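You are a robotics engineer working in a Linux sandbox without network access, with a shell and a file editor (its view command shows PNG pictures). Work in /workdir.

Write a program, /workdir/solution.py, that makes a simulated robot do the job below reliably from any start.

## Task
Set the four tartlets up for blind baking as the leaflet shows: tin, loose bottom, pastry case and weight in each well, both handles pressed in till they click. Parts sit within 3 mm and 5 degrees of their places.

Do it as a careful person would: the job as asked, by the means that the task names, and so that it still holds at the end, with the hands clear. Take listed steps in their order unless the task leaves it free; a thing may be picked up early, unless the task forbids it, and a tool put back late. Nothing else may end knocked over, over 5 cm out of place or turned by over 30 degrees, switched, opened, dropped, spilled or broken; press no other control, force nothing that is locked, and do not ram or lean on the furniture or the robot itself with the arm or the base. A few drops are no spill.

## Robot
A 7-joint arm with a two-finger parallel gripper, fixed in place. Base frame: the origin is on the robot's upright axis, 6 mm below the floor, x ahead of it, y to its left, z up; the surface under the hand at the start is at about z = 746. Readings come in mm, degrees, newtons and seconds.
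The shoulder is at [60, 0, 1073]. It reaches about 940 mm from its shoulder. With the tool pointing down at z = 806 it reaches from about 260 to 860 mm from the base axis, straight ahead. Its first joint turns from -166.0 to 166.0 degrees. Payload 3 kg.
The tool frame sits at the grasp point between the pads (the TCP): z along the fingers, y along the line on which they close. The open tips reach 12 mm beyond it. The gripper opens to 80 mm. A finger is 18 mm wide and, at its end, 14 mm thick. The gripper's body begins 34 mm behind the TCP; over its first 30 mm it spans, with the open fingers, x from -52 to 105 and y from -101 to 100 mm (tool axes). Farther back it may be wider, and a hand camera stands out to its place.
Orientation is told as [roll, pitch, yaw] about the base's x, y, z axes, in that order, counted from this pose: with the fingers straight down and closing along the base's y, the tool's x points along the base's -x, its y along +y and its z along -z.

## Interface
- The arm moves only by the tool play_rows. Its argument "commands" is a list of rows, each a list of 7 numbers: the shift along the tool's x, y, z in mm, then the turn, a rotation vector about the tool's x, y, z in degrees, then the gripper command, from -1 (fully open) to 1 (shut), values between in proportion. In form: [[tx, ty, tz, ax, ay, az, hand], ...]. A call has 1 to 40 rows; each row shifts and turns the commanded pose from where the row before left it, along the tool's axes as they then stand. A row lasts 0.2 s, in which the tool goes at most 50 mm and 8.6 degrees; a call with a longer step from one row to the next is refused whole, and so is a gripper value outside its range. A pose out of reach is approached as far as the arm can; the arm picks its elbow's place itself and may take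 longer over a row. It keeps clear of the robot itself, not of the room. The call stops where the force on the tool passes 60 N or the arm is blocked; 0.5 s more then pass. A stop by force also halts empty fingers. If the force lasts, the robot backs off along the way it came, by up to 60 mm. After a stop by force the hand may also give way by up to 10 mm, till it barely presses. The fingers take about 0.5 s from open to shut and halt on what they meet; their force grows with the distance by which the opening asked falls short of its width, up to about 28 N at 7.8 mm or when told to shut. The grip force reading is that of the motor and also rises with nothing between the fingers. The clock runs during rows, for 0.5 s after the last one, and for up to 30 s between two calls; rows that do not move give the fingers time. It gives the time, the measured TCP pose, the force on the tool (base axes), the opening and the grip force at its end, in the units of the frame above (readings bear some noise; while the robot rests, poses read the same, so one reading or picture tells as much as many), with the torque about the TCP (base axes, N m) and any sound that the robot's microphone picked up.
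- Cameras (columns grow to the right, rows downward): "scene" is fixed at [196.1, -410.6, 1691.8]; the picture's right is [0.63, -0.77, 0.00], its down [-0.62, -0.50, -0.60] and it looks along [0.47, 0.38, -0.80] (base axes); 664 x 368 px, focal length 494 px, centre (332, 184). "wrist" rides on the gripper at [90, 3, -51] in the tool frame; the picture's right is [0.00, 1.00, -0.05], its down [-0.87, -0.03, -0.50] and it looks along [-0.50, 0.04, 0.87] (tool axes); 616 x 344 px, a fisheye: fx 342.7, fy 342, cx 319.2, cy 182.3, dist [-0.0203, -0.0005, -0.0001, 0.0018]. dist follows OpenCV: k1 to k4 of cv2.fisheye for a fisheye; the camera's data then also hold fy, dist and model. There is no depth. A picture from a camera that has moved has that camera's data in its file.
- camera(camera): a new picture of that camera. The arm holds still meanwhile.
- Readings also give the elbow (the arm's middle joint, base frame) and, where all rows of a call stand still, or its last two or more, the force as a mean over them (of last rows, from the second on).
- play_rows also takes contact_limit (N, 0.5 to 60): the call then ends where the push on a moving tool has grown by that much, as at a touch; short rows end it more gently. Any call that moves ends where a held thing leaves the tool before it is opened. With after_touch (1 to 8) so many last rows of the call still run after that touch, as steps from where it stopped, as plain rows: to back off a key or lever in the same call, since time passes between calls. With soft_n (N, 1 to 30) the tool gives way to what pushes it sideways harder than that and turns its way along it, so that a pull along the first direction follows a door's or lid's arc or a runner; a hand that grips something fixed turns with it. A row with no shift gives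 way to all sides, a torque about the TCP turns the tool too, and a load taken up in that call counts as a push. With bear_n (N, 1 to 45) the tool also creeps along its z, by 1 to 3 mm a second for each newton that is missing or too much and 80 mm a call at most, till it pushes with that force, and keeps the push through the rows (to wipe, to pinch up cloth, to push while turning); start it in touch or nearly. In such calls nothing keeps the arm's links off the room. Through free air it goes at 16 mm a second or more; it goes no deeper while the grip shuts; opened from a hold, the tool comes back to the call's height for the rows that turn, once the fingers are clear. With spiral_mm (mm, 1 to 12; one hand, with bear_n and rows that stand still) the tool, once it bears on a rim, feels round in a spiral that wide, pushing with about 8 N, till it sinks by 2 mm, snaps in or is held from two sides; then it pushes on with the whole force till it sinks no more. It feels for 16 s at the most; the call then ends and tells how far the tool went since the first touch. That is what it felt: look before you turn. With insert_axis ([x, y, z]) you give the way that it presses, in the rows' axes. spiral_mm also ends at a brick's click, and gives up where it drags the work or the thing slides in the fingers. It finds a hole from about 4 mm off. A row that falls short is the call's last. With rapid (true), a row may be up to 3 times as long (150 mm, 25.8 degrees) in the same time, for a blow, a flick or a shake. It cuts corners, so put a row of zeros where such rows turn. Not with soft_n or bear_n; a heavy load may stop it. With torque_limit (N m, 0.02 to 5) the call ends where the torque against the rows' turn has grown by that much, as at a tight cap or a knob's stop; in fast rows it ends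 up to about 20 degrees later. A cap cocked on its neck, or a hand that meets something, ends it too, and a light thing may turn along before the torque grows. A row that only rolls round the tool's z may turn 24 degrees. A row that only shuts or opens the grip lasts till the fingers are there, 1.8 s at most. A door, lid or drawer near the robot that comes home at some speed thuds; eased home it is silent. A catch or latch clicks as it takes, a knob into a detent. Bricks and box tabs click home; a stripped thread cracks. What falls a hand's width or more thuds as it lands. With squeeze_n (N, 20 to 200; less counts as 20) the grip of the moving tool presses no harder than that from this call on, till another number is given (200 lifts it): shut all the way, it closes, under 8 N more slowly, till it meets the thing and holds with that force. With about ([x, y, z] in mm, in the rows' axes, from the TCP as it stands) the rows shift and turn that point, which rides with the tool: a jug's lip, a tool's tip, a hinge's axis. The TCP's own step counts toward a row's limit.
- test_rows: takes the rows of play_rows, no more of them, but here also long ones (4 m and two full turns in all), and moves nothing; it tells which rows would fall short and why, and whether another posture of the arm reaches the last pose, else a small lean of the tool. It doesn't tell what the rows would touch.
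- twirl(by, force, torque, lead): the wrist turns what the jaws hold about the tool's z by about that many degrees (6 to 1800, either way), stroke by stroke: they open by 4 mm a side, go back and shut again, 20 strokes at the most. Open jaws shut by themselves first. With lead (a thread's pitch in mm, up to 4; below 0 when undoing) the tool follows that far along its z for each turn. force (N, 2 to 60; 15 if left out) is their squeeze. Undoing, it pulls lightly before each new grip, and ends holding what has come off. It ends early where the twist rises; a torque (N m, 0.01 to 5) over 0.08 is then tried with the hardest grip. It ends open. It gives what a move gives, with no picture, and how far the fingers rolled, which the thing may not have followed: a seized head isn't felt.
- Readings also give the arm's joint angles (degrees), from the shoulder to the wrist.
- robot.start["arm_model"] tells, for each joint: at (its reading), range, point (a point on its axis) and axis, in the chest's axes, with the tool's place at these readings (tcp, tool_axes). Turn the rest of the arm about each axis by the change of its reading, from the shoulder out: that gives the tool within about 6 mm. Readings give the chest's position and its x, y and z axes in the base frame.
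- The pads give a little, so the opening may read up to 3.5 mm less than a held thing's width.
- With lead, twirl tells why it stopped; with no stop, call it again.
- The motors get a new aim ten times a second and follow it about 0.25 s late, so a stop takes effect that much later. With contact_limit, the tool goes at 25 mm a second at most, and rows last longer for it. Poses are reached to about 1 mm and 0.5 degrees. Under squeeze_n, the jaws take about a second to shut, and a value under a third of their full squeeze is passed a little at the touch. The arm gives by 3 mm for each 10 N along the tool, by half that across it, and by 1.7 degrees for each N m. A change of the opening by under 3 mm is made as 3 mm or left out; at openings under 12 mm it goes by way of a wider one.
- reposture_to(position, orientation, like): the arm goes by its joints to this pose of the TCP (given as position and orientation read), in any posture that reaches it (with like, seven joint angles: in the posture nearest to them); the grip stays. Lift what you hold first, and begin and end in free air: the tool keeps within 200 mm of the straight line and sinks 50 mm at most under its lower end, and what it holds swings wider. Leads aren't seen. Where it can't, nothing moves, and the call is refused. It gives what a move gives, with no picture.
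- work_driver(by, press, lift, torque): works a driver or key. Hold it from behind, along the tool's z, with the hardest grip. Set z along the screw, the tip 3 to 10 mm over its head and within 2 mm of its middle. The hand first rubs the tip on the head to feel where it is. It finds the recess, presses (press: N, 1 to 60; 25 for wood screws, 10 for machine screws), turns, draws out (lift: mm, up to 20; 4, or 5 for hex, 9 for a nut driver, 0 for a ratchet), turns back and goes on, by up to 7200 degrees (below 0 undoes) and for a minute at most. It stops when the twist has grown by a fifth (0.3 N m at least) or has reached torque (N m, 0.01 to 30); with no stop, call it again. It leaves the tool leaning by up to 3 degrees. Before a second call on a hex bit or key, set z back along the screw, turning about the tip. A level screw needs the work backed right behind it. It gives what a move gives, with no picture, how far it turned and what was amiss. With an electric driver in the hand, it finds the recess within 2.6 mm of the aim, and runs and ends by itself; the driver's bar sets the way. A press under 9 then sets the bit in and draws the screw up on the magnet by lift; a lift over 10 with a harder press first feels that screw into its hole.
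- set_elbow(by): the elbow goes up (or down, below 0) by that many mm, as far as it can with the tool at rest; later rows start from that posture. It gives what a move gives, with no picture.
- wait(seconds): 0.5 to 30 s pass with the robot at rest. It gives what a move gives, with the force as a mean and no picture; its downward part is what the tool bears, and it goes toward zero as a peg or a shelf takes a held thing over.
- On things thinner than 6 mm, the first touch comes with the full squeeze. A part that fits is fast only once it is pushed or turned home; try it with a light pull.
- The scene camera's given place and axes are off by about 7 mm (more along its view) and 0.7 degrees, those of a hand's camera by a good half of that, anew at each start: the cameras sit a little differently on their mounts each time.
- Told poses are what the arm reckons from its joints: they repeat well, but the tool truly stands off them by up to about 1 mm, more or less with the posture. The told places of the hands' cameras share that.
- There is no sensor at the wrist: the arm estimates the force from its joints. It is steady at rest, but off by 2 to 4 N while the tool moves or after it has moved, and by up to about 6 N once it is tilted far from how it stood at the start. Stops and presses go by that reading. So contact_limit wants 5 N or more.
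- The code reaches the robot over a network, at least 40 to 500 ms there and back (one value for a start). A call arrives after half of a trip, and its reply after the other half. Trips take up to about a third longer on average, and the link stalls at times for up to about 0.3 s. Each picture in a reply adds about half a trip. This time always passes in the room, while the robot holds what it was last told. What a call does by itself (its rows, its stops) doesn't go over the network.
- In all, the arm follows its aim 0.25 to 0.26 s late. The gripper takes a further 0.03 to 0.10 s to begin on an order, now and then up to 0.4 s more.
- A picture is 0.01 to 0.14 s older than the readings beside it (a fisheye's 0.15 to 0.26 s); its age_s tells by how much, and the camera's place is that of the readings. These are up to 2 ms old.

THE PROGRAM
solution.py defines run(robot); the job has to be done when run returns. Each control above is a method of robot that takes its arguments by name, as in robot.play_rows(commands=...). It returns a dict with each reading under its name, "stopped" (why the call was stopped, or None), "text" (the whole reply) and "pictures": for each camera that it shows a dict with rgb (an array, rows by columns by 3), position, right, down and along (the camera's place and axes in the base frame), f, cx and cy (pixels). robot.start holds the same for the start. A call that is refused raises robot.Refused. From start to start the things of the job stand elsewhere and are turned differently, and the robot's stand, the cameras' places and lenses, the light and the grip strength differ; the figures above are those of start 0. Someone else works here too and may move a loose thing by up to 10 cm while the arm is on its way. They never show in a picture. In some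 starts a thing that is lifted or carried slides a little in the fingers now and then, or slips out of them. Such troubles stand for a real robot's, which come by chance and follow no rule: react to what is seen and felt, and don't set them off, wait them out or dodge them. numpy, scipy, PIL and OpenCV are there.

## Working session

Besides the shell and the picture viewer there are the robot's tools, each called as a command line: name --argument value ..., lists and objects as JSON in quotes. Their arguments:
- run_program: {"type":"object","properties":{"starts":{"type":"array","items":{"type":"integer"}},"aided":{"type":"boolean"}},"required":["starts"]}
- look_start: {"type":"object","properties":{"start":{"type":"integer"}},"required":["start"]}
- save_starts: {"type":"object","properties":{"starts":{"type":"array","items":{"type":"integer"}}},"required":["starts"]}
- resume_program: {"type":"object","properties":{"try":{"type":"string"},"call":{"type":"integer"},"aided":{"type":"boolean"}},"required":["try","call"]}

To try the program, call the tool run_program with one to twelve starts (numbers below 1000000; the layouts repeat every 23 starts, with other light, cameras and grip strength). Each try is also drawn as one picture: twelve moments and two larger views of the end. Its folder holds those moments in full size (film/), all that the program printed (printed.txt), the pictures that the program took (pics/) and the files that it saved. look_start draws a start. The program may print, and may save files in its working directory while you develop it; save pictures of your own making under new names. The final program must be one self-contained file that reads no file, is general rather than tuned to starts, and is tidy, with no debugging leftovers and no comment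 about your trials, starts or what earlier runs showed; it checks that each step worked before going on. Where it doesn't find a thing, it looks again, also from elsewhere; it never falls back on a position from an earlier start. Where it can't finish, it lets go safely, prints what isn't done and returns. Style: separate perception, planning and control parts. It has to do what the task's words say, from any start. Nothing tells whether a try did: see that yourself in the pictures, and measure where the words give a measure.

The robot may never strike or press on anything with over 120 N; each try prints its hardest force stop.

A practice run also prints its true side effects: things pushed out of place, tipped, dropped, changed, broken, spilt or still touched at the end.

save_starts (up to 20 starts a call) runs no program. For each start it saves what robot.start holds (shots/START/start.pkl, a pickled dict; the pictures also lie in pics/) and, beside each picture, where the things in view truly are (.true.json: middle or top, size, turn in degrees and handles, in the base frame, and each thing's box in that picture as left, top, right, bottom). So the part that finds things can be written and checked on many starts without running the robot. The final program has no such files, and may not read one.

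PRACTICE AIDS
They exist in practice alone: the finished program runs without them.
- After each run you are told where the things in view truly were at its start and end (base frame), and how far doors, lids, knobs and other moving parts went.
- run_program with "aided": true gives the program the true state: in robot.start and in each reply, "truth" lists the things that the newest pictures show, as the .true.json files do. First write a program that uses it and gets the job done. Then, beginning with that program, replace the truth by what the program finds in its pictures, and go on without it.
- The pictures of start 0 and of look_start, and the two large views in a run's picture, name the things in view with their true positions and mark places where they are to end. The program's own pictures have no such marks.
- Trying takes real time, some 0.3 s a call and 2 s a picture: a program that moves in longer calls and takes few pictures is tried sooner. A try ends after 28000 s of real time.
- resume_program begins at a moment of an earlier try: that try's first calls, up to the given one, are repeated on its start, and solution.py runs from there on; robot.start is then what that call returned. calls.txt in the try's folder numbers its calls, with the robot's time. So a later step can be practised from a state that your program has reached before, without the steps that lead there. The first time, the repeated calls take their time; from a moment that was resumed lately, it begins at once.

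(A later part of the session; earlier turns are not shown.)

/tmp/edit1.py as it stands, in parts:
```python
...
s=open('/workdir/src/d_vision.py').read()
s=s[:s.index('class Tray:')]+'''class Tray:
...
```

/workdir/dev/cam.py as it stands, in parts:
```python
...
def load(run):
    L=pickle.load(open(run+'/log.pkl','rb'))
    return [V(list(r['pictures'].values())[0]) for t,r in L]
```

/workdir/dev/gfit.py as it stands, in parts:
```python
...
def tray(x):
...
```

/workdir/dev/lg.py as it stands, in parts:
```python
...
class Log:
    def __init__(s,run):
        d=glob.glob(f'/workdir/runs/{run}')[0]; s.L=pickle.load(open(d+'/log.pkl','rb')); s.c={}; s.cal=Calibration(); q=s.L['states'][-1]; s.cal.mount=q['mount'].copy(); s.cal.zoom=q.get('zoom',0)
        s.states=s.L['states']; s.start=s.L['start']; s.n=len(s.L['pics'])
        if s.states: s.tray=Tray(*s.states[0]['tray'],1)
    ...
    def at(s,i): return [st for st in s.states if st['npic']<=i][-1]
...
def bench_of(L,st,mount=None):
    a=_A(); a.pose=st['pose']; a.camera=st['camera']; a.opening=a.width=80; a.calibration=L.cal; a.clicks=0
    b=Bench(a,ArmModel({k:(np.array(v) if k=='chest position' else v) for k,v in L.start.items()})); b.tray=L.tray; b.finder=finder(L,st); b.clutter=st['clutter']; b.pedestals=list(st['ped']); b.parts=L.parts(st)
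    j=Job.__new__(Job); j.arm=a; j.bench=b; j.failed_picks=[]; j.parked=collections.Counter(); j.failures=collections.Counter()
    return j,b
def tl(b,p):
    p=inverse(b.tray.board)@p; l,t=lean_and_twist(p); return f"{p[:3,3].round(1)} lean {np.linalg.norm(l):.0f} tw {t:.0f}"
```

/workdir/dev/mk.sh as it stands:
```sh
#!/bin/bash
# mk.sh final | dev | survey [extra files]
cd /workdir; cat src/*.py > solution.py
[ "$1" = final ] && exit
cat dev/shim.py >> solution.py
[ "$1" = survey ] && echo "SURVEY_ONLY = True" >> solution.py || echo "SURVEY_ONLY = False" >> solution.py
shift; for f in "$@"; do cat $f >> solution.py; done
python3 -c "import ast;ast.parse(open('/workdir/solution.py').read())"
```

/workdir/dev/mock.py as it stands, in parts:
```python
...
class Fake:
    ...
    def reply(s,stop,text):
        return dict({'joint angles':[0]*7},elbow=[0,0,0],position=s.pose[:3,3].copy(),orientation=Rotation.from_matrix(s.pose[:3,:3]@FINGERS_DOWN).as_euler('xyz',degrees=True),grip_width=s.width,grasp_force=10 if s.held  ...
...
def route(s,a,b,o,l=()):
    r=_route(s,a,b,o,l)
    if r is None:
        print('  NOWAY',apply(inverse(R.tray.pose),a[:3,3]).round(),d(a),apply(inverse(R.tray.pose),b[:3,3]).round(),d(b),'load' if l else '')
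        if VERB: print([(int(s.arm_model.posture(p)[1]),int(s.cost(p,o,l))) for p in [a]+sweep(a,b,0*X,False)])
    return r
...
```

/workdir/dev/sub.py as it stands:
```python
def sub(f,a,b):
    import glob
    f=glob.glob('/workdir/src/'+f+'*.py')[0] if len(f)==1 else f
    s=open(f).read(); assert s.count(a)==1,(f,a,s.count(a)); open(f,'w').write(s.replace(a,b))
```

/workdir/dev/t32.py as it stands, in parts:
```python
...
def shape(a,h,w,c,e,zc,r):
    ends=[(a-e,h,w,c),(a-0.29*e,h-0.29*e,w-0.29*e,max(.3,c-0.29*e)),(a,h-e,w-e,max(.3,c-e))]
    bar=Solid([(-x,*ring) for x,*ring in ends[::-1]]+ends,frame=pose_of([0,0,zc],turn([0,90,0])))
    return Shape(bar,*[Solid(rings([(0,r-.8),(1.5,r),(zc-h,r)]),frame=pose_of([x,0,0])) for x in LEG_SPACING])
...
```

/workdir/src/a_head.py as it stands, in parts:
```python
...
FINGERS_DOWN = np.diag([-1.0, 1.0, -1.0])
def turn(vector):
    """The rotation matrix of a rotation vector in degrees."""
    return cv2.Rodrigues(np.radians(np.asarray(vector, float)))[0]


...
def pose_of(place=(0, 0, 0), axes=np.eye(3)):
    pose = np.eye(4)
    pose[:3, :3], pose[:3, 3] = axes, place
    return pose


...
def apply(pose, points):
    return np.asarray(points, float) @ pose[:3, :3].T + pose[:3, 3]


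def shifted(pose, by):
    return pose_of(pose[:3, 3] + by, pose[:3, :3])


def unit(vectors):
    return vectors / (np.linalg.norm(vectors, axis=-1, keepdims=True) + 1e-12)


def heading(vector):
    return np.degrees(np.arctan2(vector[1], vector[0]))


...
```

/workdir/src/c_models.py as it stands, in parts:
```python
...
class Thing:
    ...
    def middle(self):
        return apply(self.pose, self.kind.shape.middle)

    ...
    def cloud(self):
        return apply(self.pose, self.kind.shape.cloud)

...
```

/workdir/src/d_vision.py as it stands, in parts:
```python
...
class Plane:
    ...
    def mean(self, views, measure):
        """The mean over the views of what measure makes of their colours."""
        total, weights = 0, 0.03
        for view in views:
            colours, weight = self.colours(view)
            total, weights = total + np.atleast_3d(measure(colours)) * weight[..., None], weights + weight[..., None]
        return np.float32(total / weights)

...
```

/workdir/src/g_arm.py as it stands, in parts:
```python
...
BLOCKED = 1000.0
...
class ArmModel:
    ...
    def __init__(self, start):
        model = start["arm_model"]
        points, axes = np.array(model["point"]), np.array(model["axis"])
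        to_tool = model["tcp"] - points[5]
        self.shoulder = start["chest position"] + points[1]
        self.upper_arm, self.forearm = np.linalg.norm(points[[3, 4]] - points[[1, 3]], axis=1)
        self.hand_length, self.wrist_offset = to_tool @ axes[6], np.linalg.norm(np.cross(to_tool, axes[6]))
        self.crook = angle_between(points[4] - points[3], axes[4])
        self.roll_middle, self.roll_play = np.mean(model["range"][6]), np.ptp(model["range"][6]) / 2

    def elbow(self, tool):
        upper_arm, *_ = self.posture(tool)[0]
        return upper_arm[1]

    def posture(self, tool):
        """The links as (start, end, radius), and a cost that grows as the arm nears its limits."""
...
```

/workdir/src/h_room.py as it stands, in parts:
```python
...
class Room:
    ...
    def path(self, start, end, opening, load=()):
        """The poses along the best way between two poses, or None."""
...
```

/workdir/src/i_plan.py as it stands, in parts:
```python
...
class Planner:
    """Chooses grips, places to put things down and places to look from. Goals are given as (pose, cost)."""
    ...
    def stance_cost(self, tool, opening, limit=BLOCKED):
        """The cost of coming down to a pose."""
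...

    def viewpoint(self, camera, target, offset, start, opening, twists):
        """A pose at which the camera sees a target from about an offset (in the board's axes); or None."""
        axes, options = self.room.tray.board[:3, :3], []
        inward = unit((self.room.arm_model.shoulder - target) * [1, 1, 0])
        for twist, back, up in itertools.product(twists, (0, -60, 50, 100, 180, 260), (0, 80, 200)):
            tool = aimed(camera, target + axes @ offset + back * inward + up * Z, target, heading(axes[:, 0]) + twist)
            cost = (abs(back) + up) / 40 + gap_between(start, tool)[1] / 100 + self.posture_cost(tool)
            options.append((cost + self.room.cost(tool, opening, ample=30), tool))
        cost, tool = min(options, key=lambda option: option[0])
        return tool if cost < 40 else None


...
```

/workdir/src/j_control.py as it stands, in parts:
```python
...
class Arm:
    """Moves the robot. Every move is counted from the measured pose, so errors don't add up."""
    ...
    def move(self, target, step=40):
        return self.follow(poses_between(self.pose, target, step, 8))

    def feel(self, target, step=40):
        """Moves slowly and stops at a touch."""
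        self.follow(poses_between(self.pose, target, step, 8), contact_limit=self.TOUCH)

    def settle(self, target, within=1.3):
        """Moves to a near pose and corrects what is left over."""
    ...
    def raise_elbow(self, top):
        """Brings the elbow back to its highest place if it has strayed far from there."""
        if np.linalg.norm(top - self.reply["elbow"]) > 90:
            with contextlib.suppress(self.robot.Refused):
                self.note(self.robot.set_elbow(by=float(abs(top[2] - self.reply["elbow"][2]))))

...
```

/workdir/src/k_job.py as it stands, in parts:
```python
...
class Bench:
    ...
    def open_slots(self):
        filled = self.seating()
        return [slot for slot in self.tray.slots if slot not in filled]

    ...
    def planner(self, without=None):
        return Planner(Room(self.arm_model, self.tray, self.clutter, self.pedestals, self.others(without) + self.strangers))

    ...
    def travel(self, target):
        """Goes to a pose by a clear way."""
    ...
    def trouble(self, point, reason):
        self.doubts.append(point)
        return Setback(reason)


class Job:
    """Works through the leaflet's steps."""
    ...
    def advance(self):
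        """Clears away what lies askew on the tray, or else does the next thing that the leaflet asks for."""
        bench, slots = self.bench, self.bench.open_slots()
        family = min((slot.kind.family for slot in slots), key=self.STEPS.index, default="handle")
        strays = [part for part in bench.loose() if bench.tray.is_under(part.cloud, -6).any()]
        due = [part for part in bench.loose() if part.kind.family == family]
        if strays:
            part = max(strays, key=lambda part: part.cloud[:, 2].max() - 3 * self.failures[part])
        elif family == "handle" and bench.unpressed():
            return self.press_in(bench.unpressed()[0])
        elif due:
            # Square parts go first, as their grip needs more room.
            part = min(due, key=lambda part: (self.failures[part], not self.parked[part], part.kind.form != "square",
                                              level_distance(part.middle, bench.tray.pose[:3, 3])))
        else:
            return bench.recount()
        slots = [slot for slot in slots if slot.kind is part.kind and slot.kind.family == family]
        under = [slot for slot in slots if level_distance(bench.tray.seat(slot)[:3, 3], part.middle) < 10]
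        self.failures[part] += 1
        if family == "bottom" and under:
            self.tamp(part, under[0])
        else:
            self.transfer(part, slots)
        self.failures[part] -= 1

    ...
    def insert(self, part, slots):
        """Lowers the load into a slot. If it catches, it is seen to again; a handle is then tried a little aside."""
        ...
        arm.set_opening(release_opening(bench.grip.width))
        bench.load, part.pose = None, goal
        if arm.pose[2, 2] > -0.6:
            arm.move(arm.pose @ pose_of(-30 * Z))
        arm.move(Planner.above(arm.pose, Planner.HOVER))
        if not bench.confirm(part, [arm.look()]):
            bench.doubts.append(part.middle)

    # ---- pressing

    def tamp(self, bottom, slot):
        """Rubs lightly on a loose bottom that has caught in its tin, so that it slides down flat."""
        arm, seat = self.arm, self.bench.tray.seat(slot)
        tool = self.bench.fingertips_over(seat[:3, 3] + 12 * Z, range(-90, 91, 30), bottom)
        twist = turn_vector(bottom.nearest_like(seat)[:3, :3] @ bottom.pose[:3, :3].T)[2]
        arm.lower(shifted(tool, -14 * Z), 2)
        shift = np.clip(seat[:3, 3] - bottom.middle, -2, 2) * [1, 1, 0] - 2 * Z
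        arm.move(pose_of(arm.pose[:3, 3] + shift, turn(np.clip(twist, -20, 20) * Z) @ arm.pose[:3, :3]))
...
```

```bash
cd /workdir; grep -a -B3 -A1 "arm was stopped" runs/022_start165/out.txt | sed 's/  */ /g' | cut -c1-200; grep -a "FIND\|^PART\|plan " runs/022_start165/out.txt | tail -22 | cut -c1-150; echo; grep -a -B7 -A1 "no room to put" runs/022_start162/out.txt | sed 's/  */ /g' | cut -c1-200
```

```text
 t317 n1 [ 1.7 222.7 45.5] lean 0 tw -17 e0.1/0.0 F[-0.4, -1.1, 0.1] w20.7 g0.0 
 t317 n1 [ 1.7 222.7 45.5] lean 0 tw -17 e0.0/0.0 F[-0.4, -1.2, 0.1] w20.7 g0.1 
 t318 n1 [ 1.7 222.7 45.4] lean 0 tw -17 e0.1/0.0 F[-0.3, -1.2, 0.1] w20.7 g0.1 
Trying again: the arm was stopped on its way.
 t319 n1 [ 1.7 222.7 45.5] lean 0 tw -17 e0.1/0.0 F[-0.4, -1.2, 0.1] w20.7 g0.1 
--
 t748 n1 [-149. -318.3 7.5] lean 0 tw 26 e0.1/0.0 F[0.2, -0.6, -0.9] w15.6 g20.5 
 t750 n4 [-149.4 -318.3 47.5] lean 0 tw 26 e0.7/0.1 F[0.6, -1.6, -1.8] w15.6 g21.1 
 t753 n16 [-150.2 -239. 92.3] lean 0 tw 4 e233.2/63.6 F[0.4, -1.1, -1.1] w0.0 g16.4 q[-40,27,4,115,-3,37,-37] el9 STOP row 6: the held thing left the tool; the commande 
Trying again: the arm was stopped on its way.
 t754 n1 [-150.3 -239.3 92.2] lean 0 tw 4 e0.3/0.1 F[0.5, -1.2, -1.0] w25.0 g0.2 
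--
 t827 n1 [-121.2 -31.9 8.2] lean 25 tw 30 e0.0/0.1 F[0.4, 0.5, -0.4] w7.0 g21.4 
 t829 n4 [-121.3 -31.7 47.5] lean 25 tw 30 e0.3/0.1 F[0.4, 0.0, -3.3] w7.0 g21.3 
 t830 n25 [-121.7 -31.4 129.4] lean 25 tw 30 e132.5/138.7 F[1.0, -0.3, -2.1] w0.0 g14.8 q[-77,22,57,140,5,11,-59] el107 STOP row 4: the held thing left the tool; the commande 
Trying again: the arm was stopped on its way.
 t831 n1 [-121.9 -31.7 129.7] lean 25 tw 30 e0.5/0.1 F[1.6, 0.5, -2.3] w14.8 g0.0 
PART <round weight [-212.5 -171.2    5.4] tilt 26.5 yaw 0.6 s1.08>
  plan PARK cost 16.2 w17.6 o33 pick [-217.4 -171.2   18.3] lean 15 tw 162
PART <round weight [-137.5   -2.3   11.3] tilt 0.0 yaw 90.0 s0.96>
  plan direct cost 1.9 w16.6 o32 pick [-137.5   -2.3   25.6] lean 0 tw 90
PART <round weight [   2.5 -376.8   11.4] tilt 0.0 yaw 1.2 s1.11>
  plan direct cost 10.5 w16.6 o32 pick [   2.  -376.3   25.6] lean 20 tw -44
PART <handle [-232.7  202.8  -10.6] tilt 90.0 yaw 85.3 s1.09>
  plan PARK cost 39.8 w5.9 o21 pick [-232.7  237.9   -3.1] lean 0 tw 175
PART <handle [-137.5    0.1    1.4] tilt 90.0 yaw -59.4 s1.09>
  plan direct cost 29.8 w5.9 o21 pick [-121.7  -31.2    9.2] lean 25 tw 31
PART <handle [-156.7 -299.4    1.5] tilt 90.0 yaw -154.3 s1.05>
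  plan PARK cost 48.1 w15.8 o31 pick [-147.5 -318.5    7.5] lean 0 tw 26
  FIND [109, 110, 111] ['handle'] ['<handle [-153.6 -264.5    1.6] tilt 90.0 yaw -164.7 s1.10>']
PART <handle [-153.6 -264.5    1.6] tilt 90.0 yaw -164.7 s1.10>
  plan PARK cost 48.0 w15.8 o31 pick [-148.  -284.9    7.7] lean 0 tw 15
PART <handle [-137.1   -0.1    1.4] tilt 90.0 yaw -60.1 s0.87>
  plan direct cost 45.7 w5.9 o21 pick [-121.7  -31.6    9.2] lean 25 tw 30
  FIND [121, 122, 123] ['handle'] ['<handle [-142.8  -10.4    1.4] tilt 90.0 yaw 60.0 s1.02>']
PART <handle [-142.8  -10.4    1.4] tilt 90.0 yaw 60.0 s1.02>
  plan PARK cost 51.0 w15.8 o31 pick [-153.6   13.1    7.4] lean 0 tw 60
PART <handle [-136.5   -1.3    1.4] tilt 90.0 yaw -60.2 s0.91>
  plan direct cost 45.1 w5.9 o21 pick [-121.1  -32.8    9.2] lean 25 tw 30

 t702 n1 [-145.3 280.2 33.5] lean 0 tw 56 e0.6/0.3 F[-0.7, 0.4, 0.4] w21.0 g0.1 feel 
 t704 n1 [-144.6 279.5 8.7] lean 0 tw 56 e0.9/0.3 F[0.7, -1.3, 0.3] w21.0 g0.1 feel 
 t705 n1 [-144.6 279.5 8.8] lean 0 tw 56 e0.1/0.0 F[0.6, -1.0, 0.5] w6.6 g34.2 
 t706 n4 [-145.4 279.7 48.2] lean 0 tw 56 e0.8/0.0 F[-1.0, -1.2, 0.8] w6.6 g34.4 
 t710 n10 [-104.9 -15. 46.9] lean 0 tw 60 e1.3/0.3 F[0.2, -0.7, 0.3] w6.6 g34.0 q[-8,28,12,123,-12,29,-50] el35 
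 pic 103
 inhand 103 <handle [-136.2 0.7 39.6] tilt 93.0 yaw -28.5 s1.31> (array([-1.2, -0.1, 0.4]), array([-0.7, -2.8, -1.3])) 
Trying again: there is no room to put the handle down.
 t716 n13 [-152.6 -30.6 49. ] lean 3 tw -31 e0.6/0.2 F[-0.3, -2.1, 1.0] w6.6 g34.0 q[7,22,-3,131,4,28,27] el8 
```

```bash
cd /workdir/dev; cat > t54.py <<'E'
from lg import *
S=np.array([60,0,1073.]); W={}
for d in sorted(glob.glob('/workdir/runs/0*_*')):
    try: L=pickle.load(open(d+'/log.pkl','rb'))
    except Exception: continue
    if len(L['pics'])<40: continue
    n=int(d.split('start')[1]); first=[]
    for p,tool,op,truth in L['pics'][:29]:
        for x in truth:
            if not any(y['name']==x['name'] and np.linalg.norm(np.subtract(x['centre'],y['centre']))<8 for y in first): first.append(x)
    W[n%23]=first; out=open(d+'/out.txt').read(); seen=[]
    for i,(p,tool,op,truth) in enumerate(L['pics']):
        tr=L['states'][0]['tray'][0]
        for x in truth:
            l=apply(inverse(tr),x['centre']); c=np.array(x['centre'])
            same=[y for y in first if y['name']==x['name']]
            if not same or 'board' in x['name'] or 'rack' in x['name']: continue
            y=min(same,key=lambda y:np.linalg.norm(c-y['centre'])); dd=np.linalg.norm(c-y['centre'])
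            if dd>15 and not(abs(l[0])<95 and abs(l[1])<120) and abs(l[0]+137)>5 and np.linalg.norm(c-tool[:3,3])>30 and not any(np.linalg.norm(c-s)<10 for s in seen):
                seen.append(c); print(d[14:],i,x['name'],apply(inverse(tr),y['centre']).round(),'->',l.round(),'d %.0f reach %.0f->%.0f'%(dd,np.linalg.norm(y['centre']-S),np.linalg.norm(c-S)))
rng=np.random.default_rng(0); R=[]
for f in W.values():
    for x in f:
        if 'tin' in x['name'] or 'case' in x['name'] or 'weight' in x['name']:
            a=rng.uniform(0,6.283,200); r=rng.uniform(40,100,200); R+=list(np.linalg.norm(x['centre']+np.c_[r*np.cos(a),r*np.sin(a),0*a]-S,axis=1))
R=np.array(R); print(len(W),[(t,(R>t).mean().round(3)) for t in (930,945,955,970,990)])
E
OMP_NUM_THREADS=1 python3 t54.py | cut -c1-150
```

```text
Traceback (most recent call last):
  File "/workdir/dev/t54.py", line 6, in <module>
    if len(L['pics'])<40: continue
           ~^^^^^^^^
TypeError: list indices must be integers or slices, not str
```

```bash
cd /workdir/dev; sed -i "s/if len(L\['pics'\])<40: continue/if not isinstance(L,dict) or len(L['pics'])<40 or 'states' not in L or 'SURVEY' not in open(d+'\/out.txt').read(): continue/" t54.py; OMP_NUM_THREADS=1 python3 t54.py | cut -c1-150
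```

```text
009_start94 57 round pastry case [ 71. 156.   3.] -> [ 86. 247.   3.] d 92 reach 809->853
013_start131 43 square tin bottom [-19. 260.   3.] -> [-50. 275.  -9.] d 37 reach 799->789
013_start131 236 square pie weight [-171.  -95.    8.] -> [-152.  220.    8.] d 316 reach 550->679
016_start115 54 square pastry case [ 47. 253.   3.] -> [ 16. 206.   3.] d 56 reach 842->796
016_start131 65 round tin bottom [-103.  170.    6.] -> [ 31. 155.  -7.] d 136 reach 689->794
016_start139 30 square pie weight [  -2. -254.   11.] -> [ -96. -239.   11.] d 94 reach 764->680
016_start145 30 square pie weight [  19. -376.   11.] -> [  -7. -303.   11.] d 77 reach 788->738
016_start148 35 round pastry case [ 86. 164.   3.] -> [ 43. 208.   3.] d 61 reach 826->796
016_start151 51 square tin bottom [-20. 261.   7.] -> [  3. 201.  -5.] d 65 reach 718->728
017_start142 40 square tartlet tin [  71. -189.    2.] -> [  37. -279.    2.] d 96 reach 835->845
017_start144 33 round tartlet tin [ 78. 191.   2.] -> [ 50. 204.   2.] d 31 reach 809->789
017_start158 58 round pie weight [ -11. -287.   11.] -> [ -58. -219.   11.] d 83 reach 703->645
017_start159 33 round pastry case [   9. -199.    4.] -> [ -55. -151.    4.] d 80 reach 733->668
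017_start160 33 square pastry case [-29. 199.   4.] -> [-21. 170.   4.] d 30 reach 732->729
022_start142 34 square tartlet tin [129. 408.  -2.] -> [211. 449.  -9.] d 92 reach 881->970
022_start163 60 square pastry case [ 123. -275.    2.] -> [  81. -359.    2.] d 93 reach 846->833
022_start165 53 square tin bottom [-15. 256.   5.] -> [ 21. 273.  -7.] d 42 reach 712->752
022_start169 30 square pastry case [  -2. -170.    4.] -> [ -35. -159.    4.] d 35 reach 734->703
022_start170 33 square tartlet tin [  59. -263.    3.] -> [  12. -226.    3.] d 59 reach 823->769
23 [(930, np.float64(0.036)), (945, np.float64(0.025)), (955, np.float64(0.018)), (970, np.float64(0.01)), (990, np.float64(0.004))]
```

```bash
cd /workdir && python3 - <<'E'
import sys; sys.path.insert(0,'/workdir/dev')
from sub import sub
sub('g','''        self.crook =''','''        self.reach = self.upper_arm + self.forearm + np.linalg.norm(to_tool)
        self.crook =''')
sub('g','''    def elbow(self, tool):''','''    def inward(self, point):
        return unit((self.shoulder - point) * [1, 1, 0])

    def spare_reach(self, point):
        return self.reach - np.linalg.norm(point - self.shoulder)

    def elbow(self, tool):''')
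sub('i','''        axes, options = self.room.tray.board[:3, :3], []
        inward = unit((self.room.arm_model.shoulder - target) * [1, 1, 0])
''','''        axes, inward, options = self.room.tray.board[:3, :3], self.room.arm_model.inward(target), []
''')
sub('i','''    def viewpoint(self''','''    def hook(self, part):
        """A pose in which the shut fingertips dip in just behind the near rim of a tin or case; or None."""
        inward, tools = self.room.arm_model.inward(part.middle), []
        point = apply(part.pose, (part.kind.shape.cloud[:, 2].max() - 5) * Z) + 19 * inward
        for lean, skew in itertools.product((35, 42, 48), (0, -15, 15)):
            axes = turn((heading(inward) + skew) * Z) @ turn(lean * Y) @ FINGERS_DOWN
            tools.append(pose_of(point - axes @ [-9, 0, 12], axes))
        cost, tool = min(((self.stance_cost(shifted(tool, 6 * inward), 0), tool) for tool in tools), key=lambda way: way[0])
        return tool if cost < BLOCKED else None

    def viewpoint(self''')
sub('k','''            self.tamp(part, under[0])
''','''            self.tamp(part, under[0])
        elif family in ("tin", "case") and self.failures[part] > 1 and bench.arm_model.spare_reach(part.middle) < 30:
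            self.draw_near(part)
''')
sub('k','''    # ---- pressing
''','''    # ---- pulling and pressing

    def draw_near(self, part):
        """Slides a tin or case that lies at the edge of the arm's reach a little closer."""
        arm, bench = self.arm, self.bench
        tool, inward = bench.planner(part).hook(part), bench.arm_model.inward(part.middle)
        if tool is None:
            raise bench.trouble(part.middle, f"the {part.kind.name} is out of reach")
        arm.opening = 0.0
        bench.travel(shifted(tool, Planner.HOVER * Z))
        arm.settle(shifted(tool, 12 * Z))
        arm.feel(tool)
        arm.feel(shifted(tool, 45 * inward), 10)
        arm.move(shifted(arm.pose, Planner.HOVER * Z))
        part.pose = shifted(part.pose, 40 * inward)
        bench.doubts.append(part.middle)
        self.failures[part] = 1
''')
E
dev/mk.sh final; cd dev; cat > t53.py <<'E'
from lg import *
L=Log('022_start142'); st=L.at(41); j,b=bench_of(L,st); m=b.arm_model
p=max(b.parts,key=lambda p:p.middle[0]); t=b.planner(p).hook(p); print(st['tag'],m.spare_reach(p.middle),t is not None and (tl(b,t),t[:3,2],m.posture(t)[1],apply(inverse(b.tray.board)@t,[[9,0,12],[-9,0,12]])))
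print(b.planner().room.route(b.arm.pose,shifted(t,45*Z),72) is not None)
E
OMP_NUM_THREADS=1 python3 t53.py; python3 resume.py 022_start142 40
```

```text
review -25.53272741989167 ('[192.4 441.5  10. ] lean 42 tw -159', array([ 0.63,  0.23, -0.74]), np.float64(3014.5959978381), array([[206.16, 446.85,   7.05],
       [193.68, 442.01,  -4.98]]))
True
call 145 state review 41
```

```bash
cd /workdir && cat > dev/x8.py <<'E'
_adv=Job.advance
def _a(s):
    if not any(sl.kind.family=='tin' and sl.kind.form=='square' for sl in s.bench.open_slots()) or s.arm.reply['t']>400: s.MOST_TRIES=0; return
    _adv(s)
Job.advance=_a
def experiment(job):
    for p in job.bench.parts:
        if p.kind.name=='round tin': job.failures[p]=3
E
dev/mk.sh dev dev/_state.py dev/x8.py
```

```text
(no output)
```

resume_program --try "022_start142" --call 145 --aided true

```text
start 142: the program ran to its end; ended at 291 s after 62 calls; force stops 0; side effects: none; picture: runs/023_start142/film.png
truly, at the start (base frame, mm): round tartlet tin middle [625.0, -500.0, 762.0], turned 170.0 degrees; round tin bottom middle [595.0, 52.0, 765.0], turned 107.0 degrees; round pastry case middle [788.0, 124.0, 763.0], turned -92.0 degrees; round pie weight middle [697.0, -502.0, 770.0], turned -17.0 degrees; square tartlet tin middle [768.0, -316.0, 762.0], turned -6.0 degrees; square tin bottom middle [685.0, 232.0, 765.0], turned 63.0 degrees; square pastry case middle [762.0, 45.0, 763.0], turned -158.0 degrees; square pie weight middle [661.0, -395.0, 770.0], turned -36.0 degrees; square tartlet tin middle [833.0, 281.0, 757.0], turned 51.0 degrees; square tin bottom middle [688.0, 132.0, 765.0], turned 81.0 degrees; square pastry case middle [675.0, 36.0, 763.0], turned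 -89.0 degrees; square pie weight middle [527.0, -66.0, 770.0], turned 74.0 degrees; round tartlet tin middle [817.0, -440.0, 762.0], turned -104.0 degrees; round tin bottom middle [591.0, 133.0, 765.0], turned 103.0 degrees; round pastry case middle [693.0, -287.0, 763.0], turned -162.0 degrees; round pie weight middle [484.0, -294.0, 764.0], turned 57.0 degrees
truly, at the end (base frame, mm): round tartlet tin middle [625.0, -500.0, 762.0], turned 170.0 degrees; round tin bottom middle [595.0, 52.0, 765.0], turned 107.0 degrees; round pastry case middle [788.0, 124.0, 763.0], turned -92.0 degrees; round pie weight middle [697.0, -502.0, 770.0], turned -17.0 degrees; square tartlet tin middle [738.0, -165.0, 769.0], turned 0.0 degrees; square tin bottom middle [685.0, 232.0, 765.0], turned 63.0 degrees; square pastry case middle [762.0, 45.0, 763.0], turned -158.0 degrees; square pie weight middle [661.0, -395.0, 770.0], turned -36.0 degrees; square tartlet tin middle [661.0, -86.0, 769.0], turned 90.0 degrees; square tin bottom middle [688.0, 132.0, 765.0], turned 81.0 degrees; square pastry case middle [675.0, 36.0, 763.0], turned -89.0 degrees; square pie weight middle [527.0, -66.0, 770.0], turned 74.0 degrees; round tartlet tin middle [817.0, -440.0, 762.0], turned -104.0 degrees; round tin bottom middle [591.0, 133.0, 765.0], turned 103.0 degrees; round pastry case middle [693.0, -287.0, 763.0], turned -162.0 degrees; round pie weight middle [484.0, -294.0, 764.0], turned 57.0 degrees
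13 pics cpu 7 ['e is no room to take the square tin.'] Not done: round tin not in place; round tin not in place; round bottom not in place; round bottom not in place; round case not in place; round case not in place; round weight not in place; round weigh
```

```bash
cd /workdir && grep -av '^    pic' runs/023_start142/out.txt | sed 's/  */ /g' | cut -c1-170 | head -50
```

```text
PART <square tin [211.4 448.9 -9.3] tilt 0.1 yaw 42.3 s0.93>
Trying again: there is no room to take the square tin.
REVIEW [211.4 448.9 -9.3] ()
 t186 n22 [140.8 419.7 141.8] lean 21 tw 75 e0.6/0.3 F[-0.3, -0.9, 1.1] w72.6 g0.0 q[24,57,-4,59,-11,45,-44] el7 
 t192 n21 [174.4 401.7 105.4] lean 41 tw -73 e0.9/0.3 F[-0.9, -0.8, 1.5] w72.6 g0.1 q[12,64,5,56,42,35,58] el7 
 t196 n2 [155.5 425.1 123.7] lean 35 tw -70 e1.5/0.1 F[-0.6, -1.8, 1.7] w72.6 g0.1 
 refit [2, 3, 1] <square tin [211.4 448.9 -9.3] tilt 0.1 yaw 42.3 s0.93> -> <square tin [211.1 448.8 -9.3] tilt 0.0 yaw 42.3 s0.99> ERR [-0. -0.6 0.2] tilt 0 dyaw -0 
 t207 n40 [186.7 439. 315.2] lean 41 tw 165 e0.7/0.1 F[-1.4, -2.8, 1.6] w0.0 g39.9 q[8,51,20,57,-20,33,-135] el34 
 t211 n16 [192.1 442.7 54.9] lean 42 tw -159 e1.2/0.1 F[-0.6, -2.9, 1.8] w0.0 g39.6 q[11,80,18,43,-33,16,-164] el29 
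 t213 n1 [192.3 441.1 21.9] lean 42 tw -159 e0.4/0.1 F[0.6, -2.0, 1.9] w0.0 g39.8 feel 
 t215 n1 [190.6 440.1 10.4] lean 42 tw -158 e2.1/0.4 F[-0.6, -1.7, 1.4] w0.0 g39.9 feel 
 t218 n5 [152. 426.1 9.8] lean 42 tw -159 e2.0/0.3 F[-0.1, -1.7, 1.7] w0.0 g40.0 feel 
 t218 n2 [151.7 426.4 53.5] lean 42 tw -159 e1.4/0.1 F[-0.4, -0.5, 1.6] w0.0 g40.3 
 t220 n1 [151.7 426.4 89.1] lean 42 tw -159 e0.6/0.1 F[-0.6, -2.4, 2.1] w0.0 g39.7 feel 
REVIEW [173.8 434.3 -9.3] ()
 t225 n18 [103.2 405.9 142. ] lean 21 tw 75 e0.5/0.2 F[-0.6, -2.0, 0.2] w0.0 g39.9 q[49,56,-39,76,28,40,-63] el98 
 raise_elbow t227 [49, 56, -39, 76, 28, 40, -63] [36, 50, -19, 76, 4, 37, -51] [0.3 0.3 0. ] None
 t230 n10 [ 91.2 414.2 155.7] lean 14 tw 6 e0.9/0.2 F[-1.7, -2.4, 1.0] w0.0 g40.4 q[35,48,-20,74,26,47,1] el44 
 t234 n12 [144.3 420.2 120.1] lean 23 tw -78 e0.9/0.6 F[-0.7, -2.0, 1.3] w0.0 g39.9 q[33,62,-24,59,43,45,77] el46 
 refit [6, 4, 5] <square tin [173.8 434.3 -9.3] tilt 0.0 yaw 42.3 s0.99> -> <square tin [175.5 429.9 -9.2] tilt 0.0 yaw 34.1 s0.98> ERR [ 0.2 -1. 0.2] tilt 0 dyaw 0 
PART <square tin [175.5 429.9 -9.2] tilt 0.0 yaw 34.1 s0.98>
 plan PARK cost 15.1 w61.9 o77 pick [173.7 429.1 3.1] lean 30 tw -156
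 t245 n39 [174.7 429.2 47.3] lean 30 tw -156 e1.2/0.3 F[-0.3, -1.1, 1.3] w76.9 g0.0 q[12,74,13,48,-17,27,-177] el23 
 refit [7] <square tin [175.5 429.9 -9.2] tilt 0.0 yaw 34.1 s0.98> -> <square tin [175.3 430.2 -9.3] tilt 0.0 yaw 34.2 s1.24> ERR [-0. -0.7 0.1] tilt 0 dyaw 0 
 t247 n1 [173.8 429.7 28.2] lean 30 tw -156 e0.5/0.2 F[-1.0, -1.7, 1.5] w76.9 g0.1 feel 
 t249 n1 [173.1 429.4 2.6] lean 30 tw -156 e0.5/0.3 F[0.3, -1.4, 2.5] w76.9 g0.1 feel 
 t250 n1 [173.1 429.4 2.7] lean 30 tw -156 e0.1/0.0 F[0.2, -1.5, 2.2] w59.1 g53.9 
 t251 n5 [172.6 429.5 54.3] lean 30 tw -156 e0.6/0.1 F[0.3, -1.5, 0.6] w59.1 g53.6 q[13,72,11,51,-14,26,-177] el21 
 t260 n40 [-134.4 -62.6 55.3] lean 30 tw -55 e1.7/0.3 F[0.1, -0.9, 0.0] w59.1 g53.5 q[-1,37,-25,106,32,70,10] el69 
 inhand 8 <square tin [-135.5 -60.7 43.5] tilt 0.5 yaw -44.6 s1.24> (array([-0.2, 0.1, -0.2]), array([-0.1, 0.1, -0.4])) ERR [0.2 0.1 0.7] tilt 0 dyaw 1
 t263 n1 [-135.8 -61.4 31.3] lean 30 tw -56 e0.8/0.4 F[0.1, -0.4, 0.7] w59.1 g53.3 feel 
 t265 n7 [-136. -61.1 16.6] lean 30 tw -56 e0.9/0.2 F[0.5, -0.8, -0.1] w59.1 g53.8 feel 
 t266 n1 [-136.1 -61.3 16.8] lean 30 tw -55 e0.3/0.3 F[0.2, -1.1, 0.2] w67.0 g0.1 
 t267 n2 [-136.3 -60.9 61.4] lean 30 tw -55 e0.6/0.0 F[-0.3, -0.5, -0.5] w67.0 g0.1 
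 refit [9] <square tin [-137. -60. 3.] tilt 0.0 yaw -45.0 s1.24> -> <square tin [-137. -60.2 2.9] tilt 0.0 yaw -45.4 s1.24> ERR [-0.2 -0.3 0.1] tilt 0 dyaw -0 
PART <square tin [-137. -60.2 2.9] tilt 0.0 yaw -45.4 s1.24>
 plan direct cost 2.1 w58.0 o73 pick [-137. -60.2 15.8] lean 0 tw -45
 t270 n5 [-136.6 -60.4 61.8] lean 0 tw -45 e1.1/0.1 F[-0.4, -1.2, 1.0] w73.3 g0.2 q[11,26,-29,129,26,29,7] el72 
 refit [10] <square tin [-137. -60.2 2.9] tilt 0.0 yaw -45.4 s1.24> -> <square tin [-137. -60.2 2.9] tilt 0.0 yaw -45.4 s1.04> ERR [-0.2 -0.3 0.1] tilt 0 dyaw -0 
 t273 n1 [-136.8 -60.8 40.3] lean 0 tw -45 e0.8/0.1 F[-0.1, -0.9, 0.3] w73.3 g0.1 feel 
 t274 n1 [-137.8 -60.2 16. ] lean 0 tw -45 e0.9/0.1 F[-0.8, -0.9, 1.9] w73.3 g0.1 feel 
 t275 n1 [-137. -60. 16.3] lean 0 tw -45 e0.9/0.3 F[-2.1, -0.1, 4.6] w56.4 g53.6 
 t277 n4 [-137.6 -60. 55. ] lean 0 tw -45 e1.1/0.0 F[-1.4, -0.9, -0.6] w56.4 g54.0 
 t279 n6 [-38. 39.9 56.3] lean 0 tw -90 e1.0/0.2 F[-0.4, -1.3, 1.3] w56.4 g54.6 q[25,38,-34,112,33,39,60] el102 
 inhand 11 <square tin [-38.5 39.7 43.2] tilt 0.3 yaw -90.4 s1.28> (array([ 0.2, -0.1, -0.4]), array([0.2, 0. , 0.5])) ERR [-0.6 -0.6 0.5] tilt 0 dyaw -0
 tray True [-0.1 0.1] -0.1
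 t281 n1 [-38.9 39.1 40. ] lean 0 tw -90 e0.4/0.4 F[-1.1, -1.7, 0.9] w56.4 g54.3 feel 
 t283 n7 [-38.6 39. 23.7] lean 0 tw -90 e0.3/0.2 F[-1.2, -1.2, 0.9] w56.4 g53.7 feel 
 t284 n1 [-38.6 39. 23.8] lean 0 tw -90 e0.1/0.0 F[-1.2, -1.2, 1.3] w62.4 g0.1 
 t285 n2 [-39.3 38.5 68.3] lean 0 tw -90 e0.9/0.0 F[-0.9, -1.8, 0.4] w62.4 g0.0 
```

```bash
cd /workdir && dev/mk.sh dev
```

```text
(no output)
```

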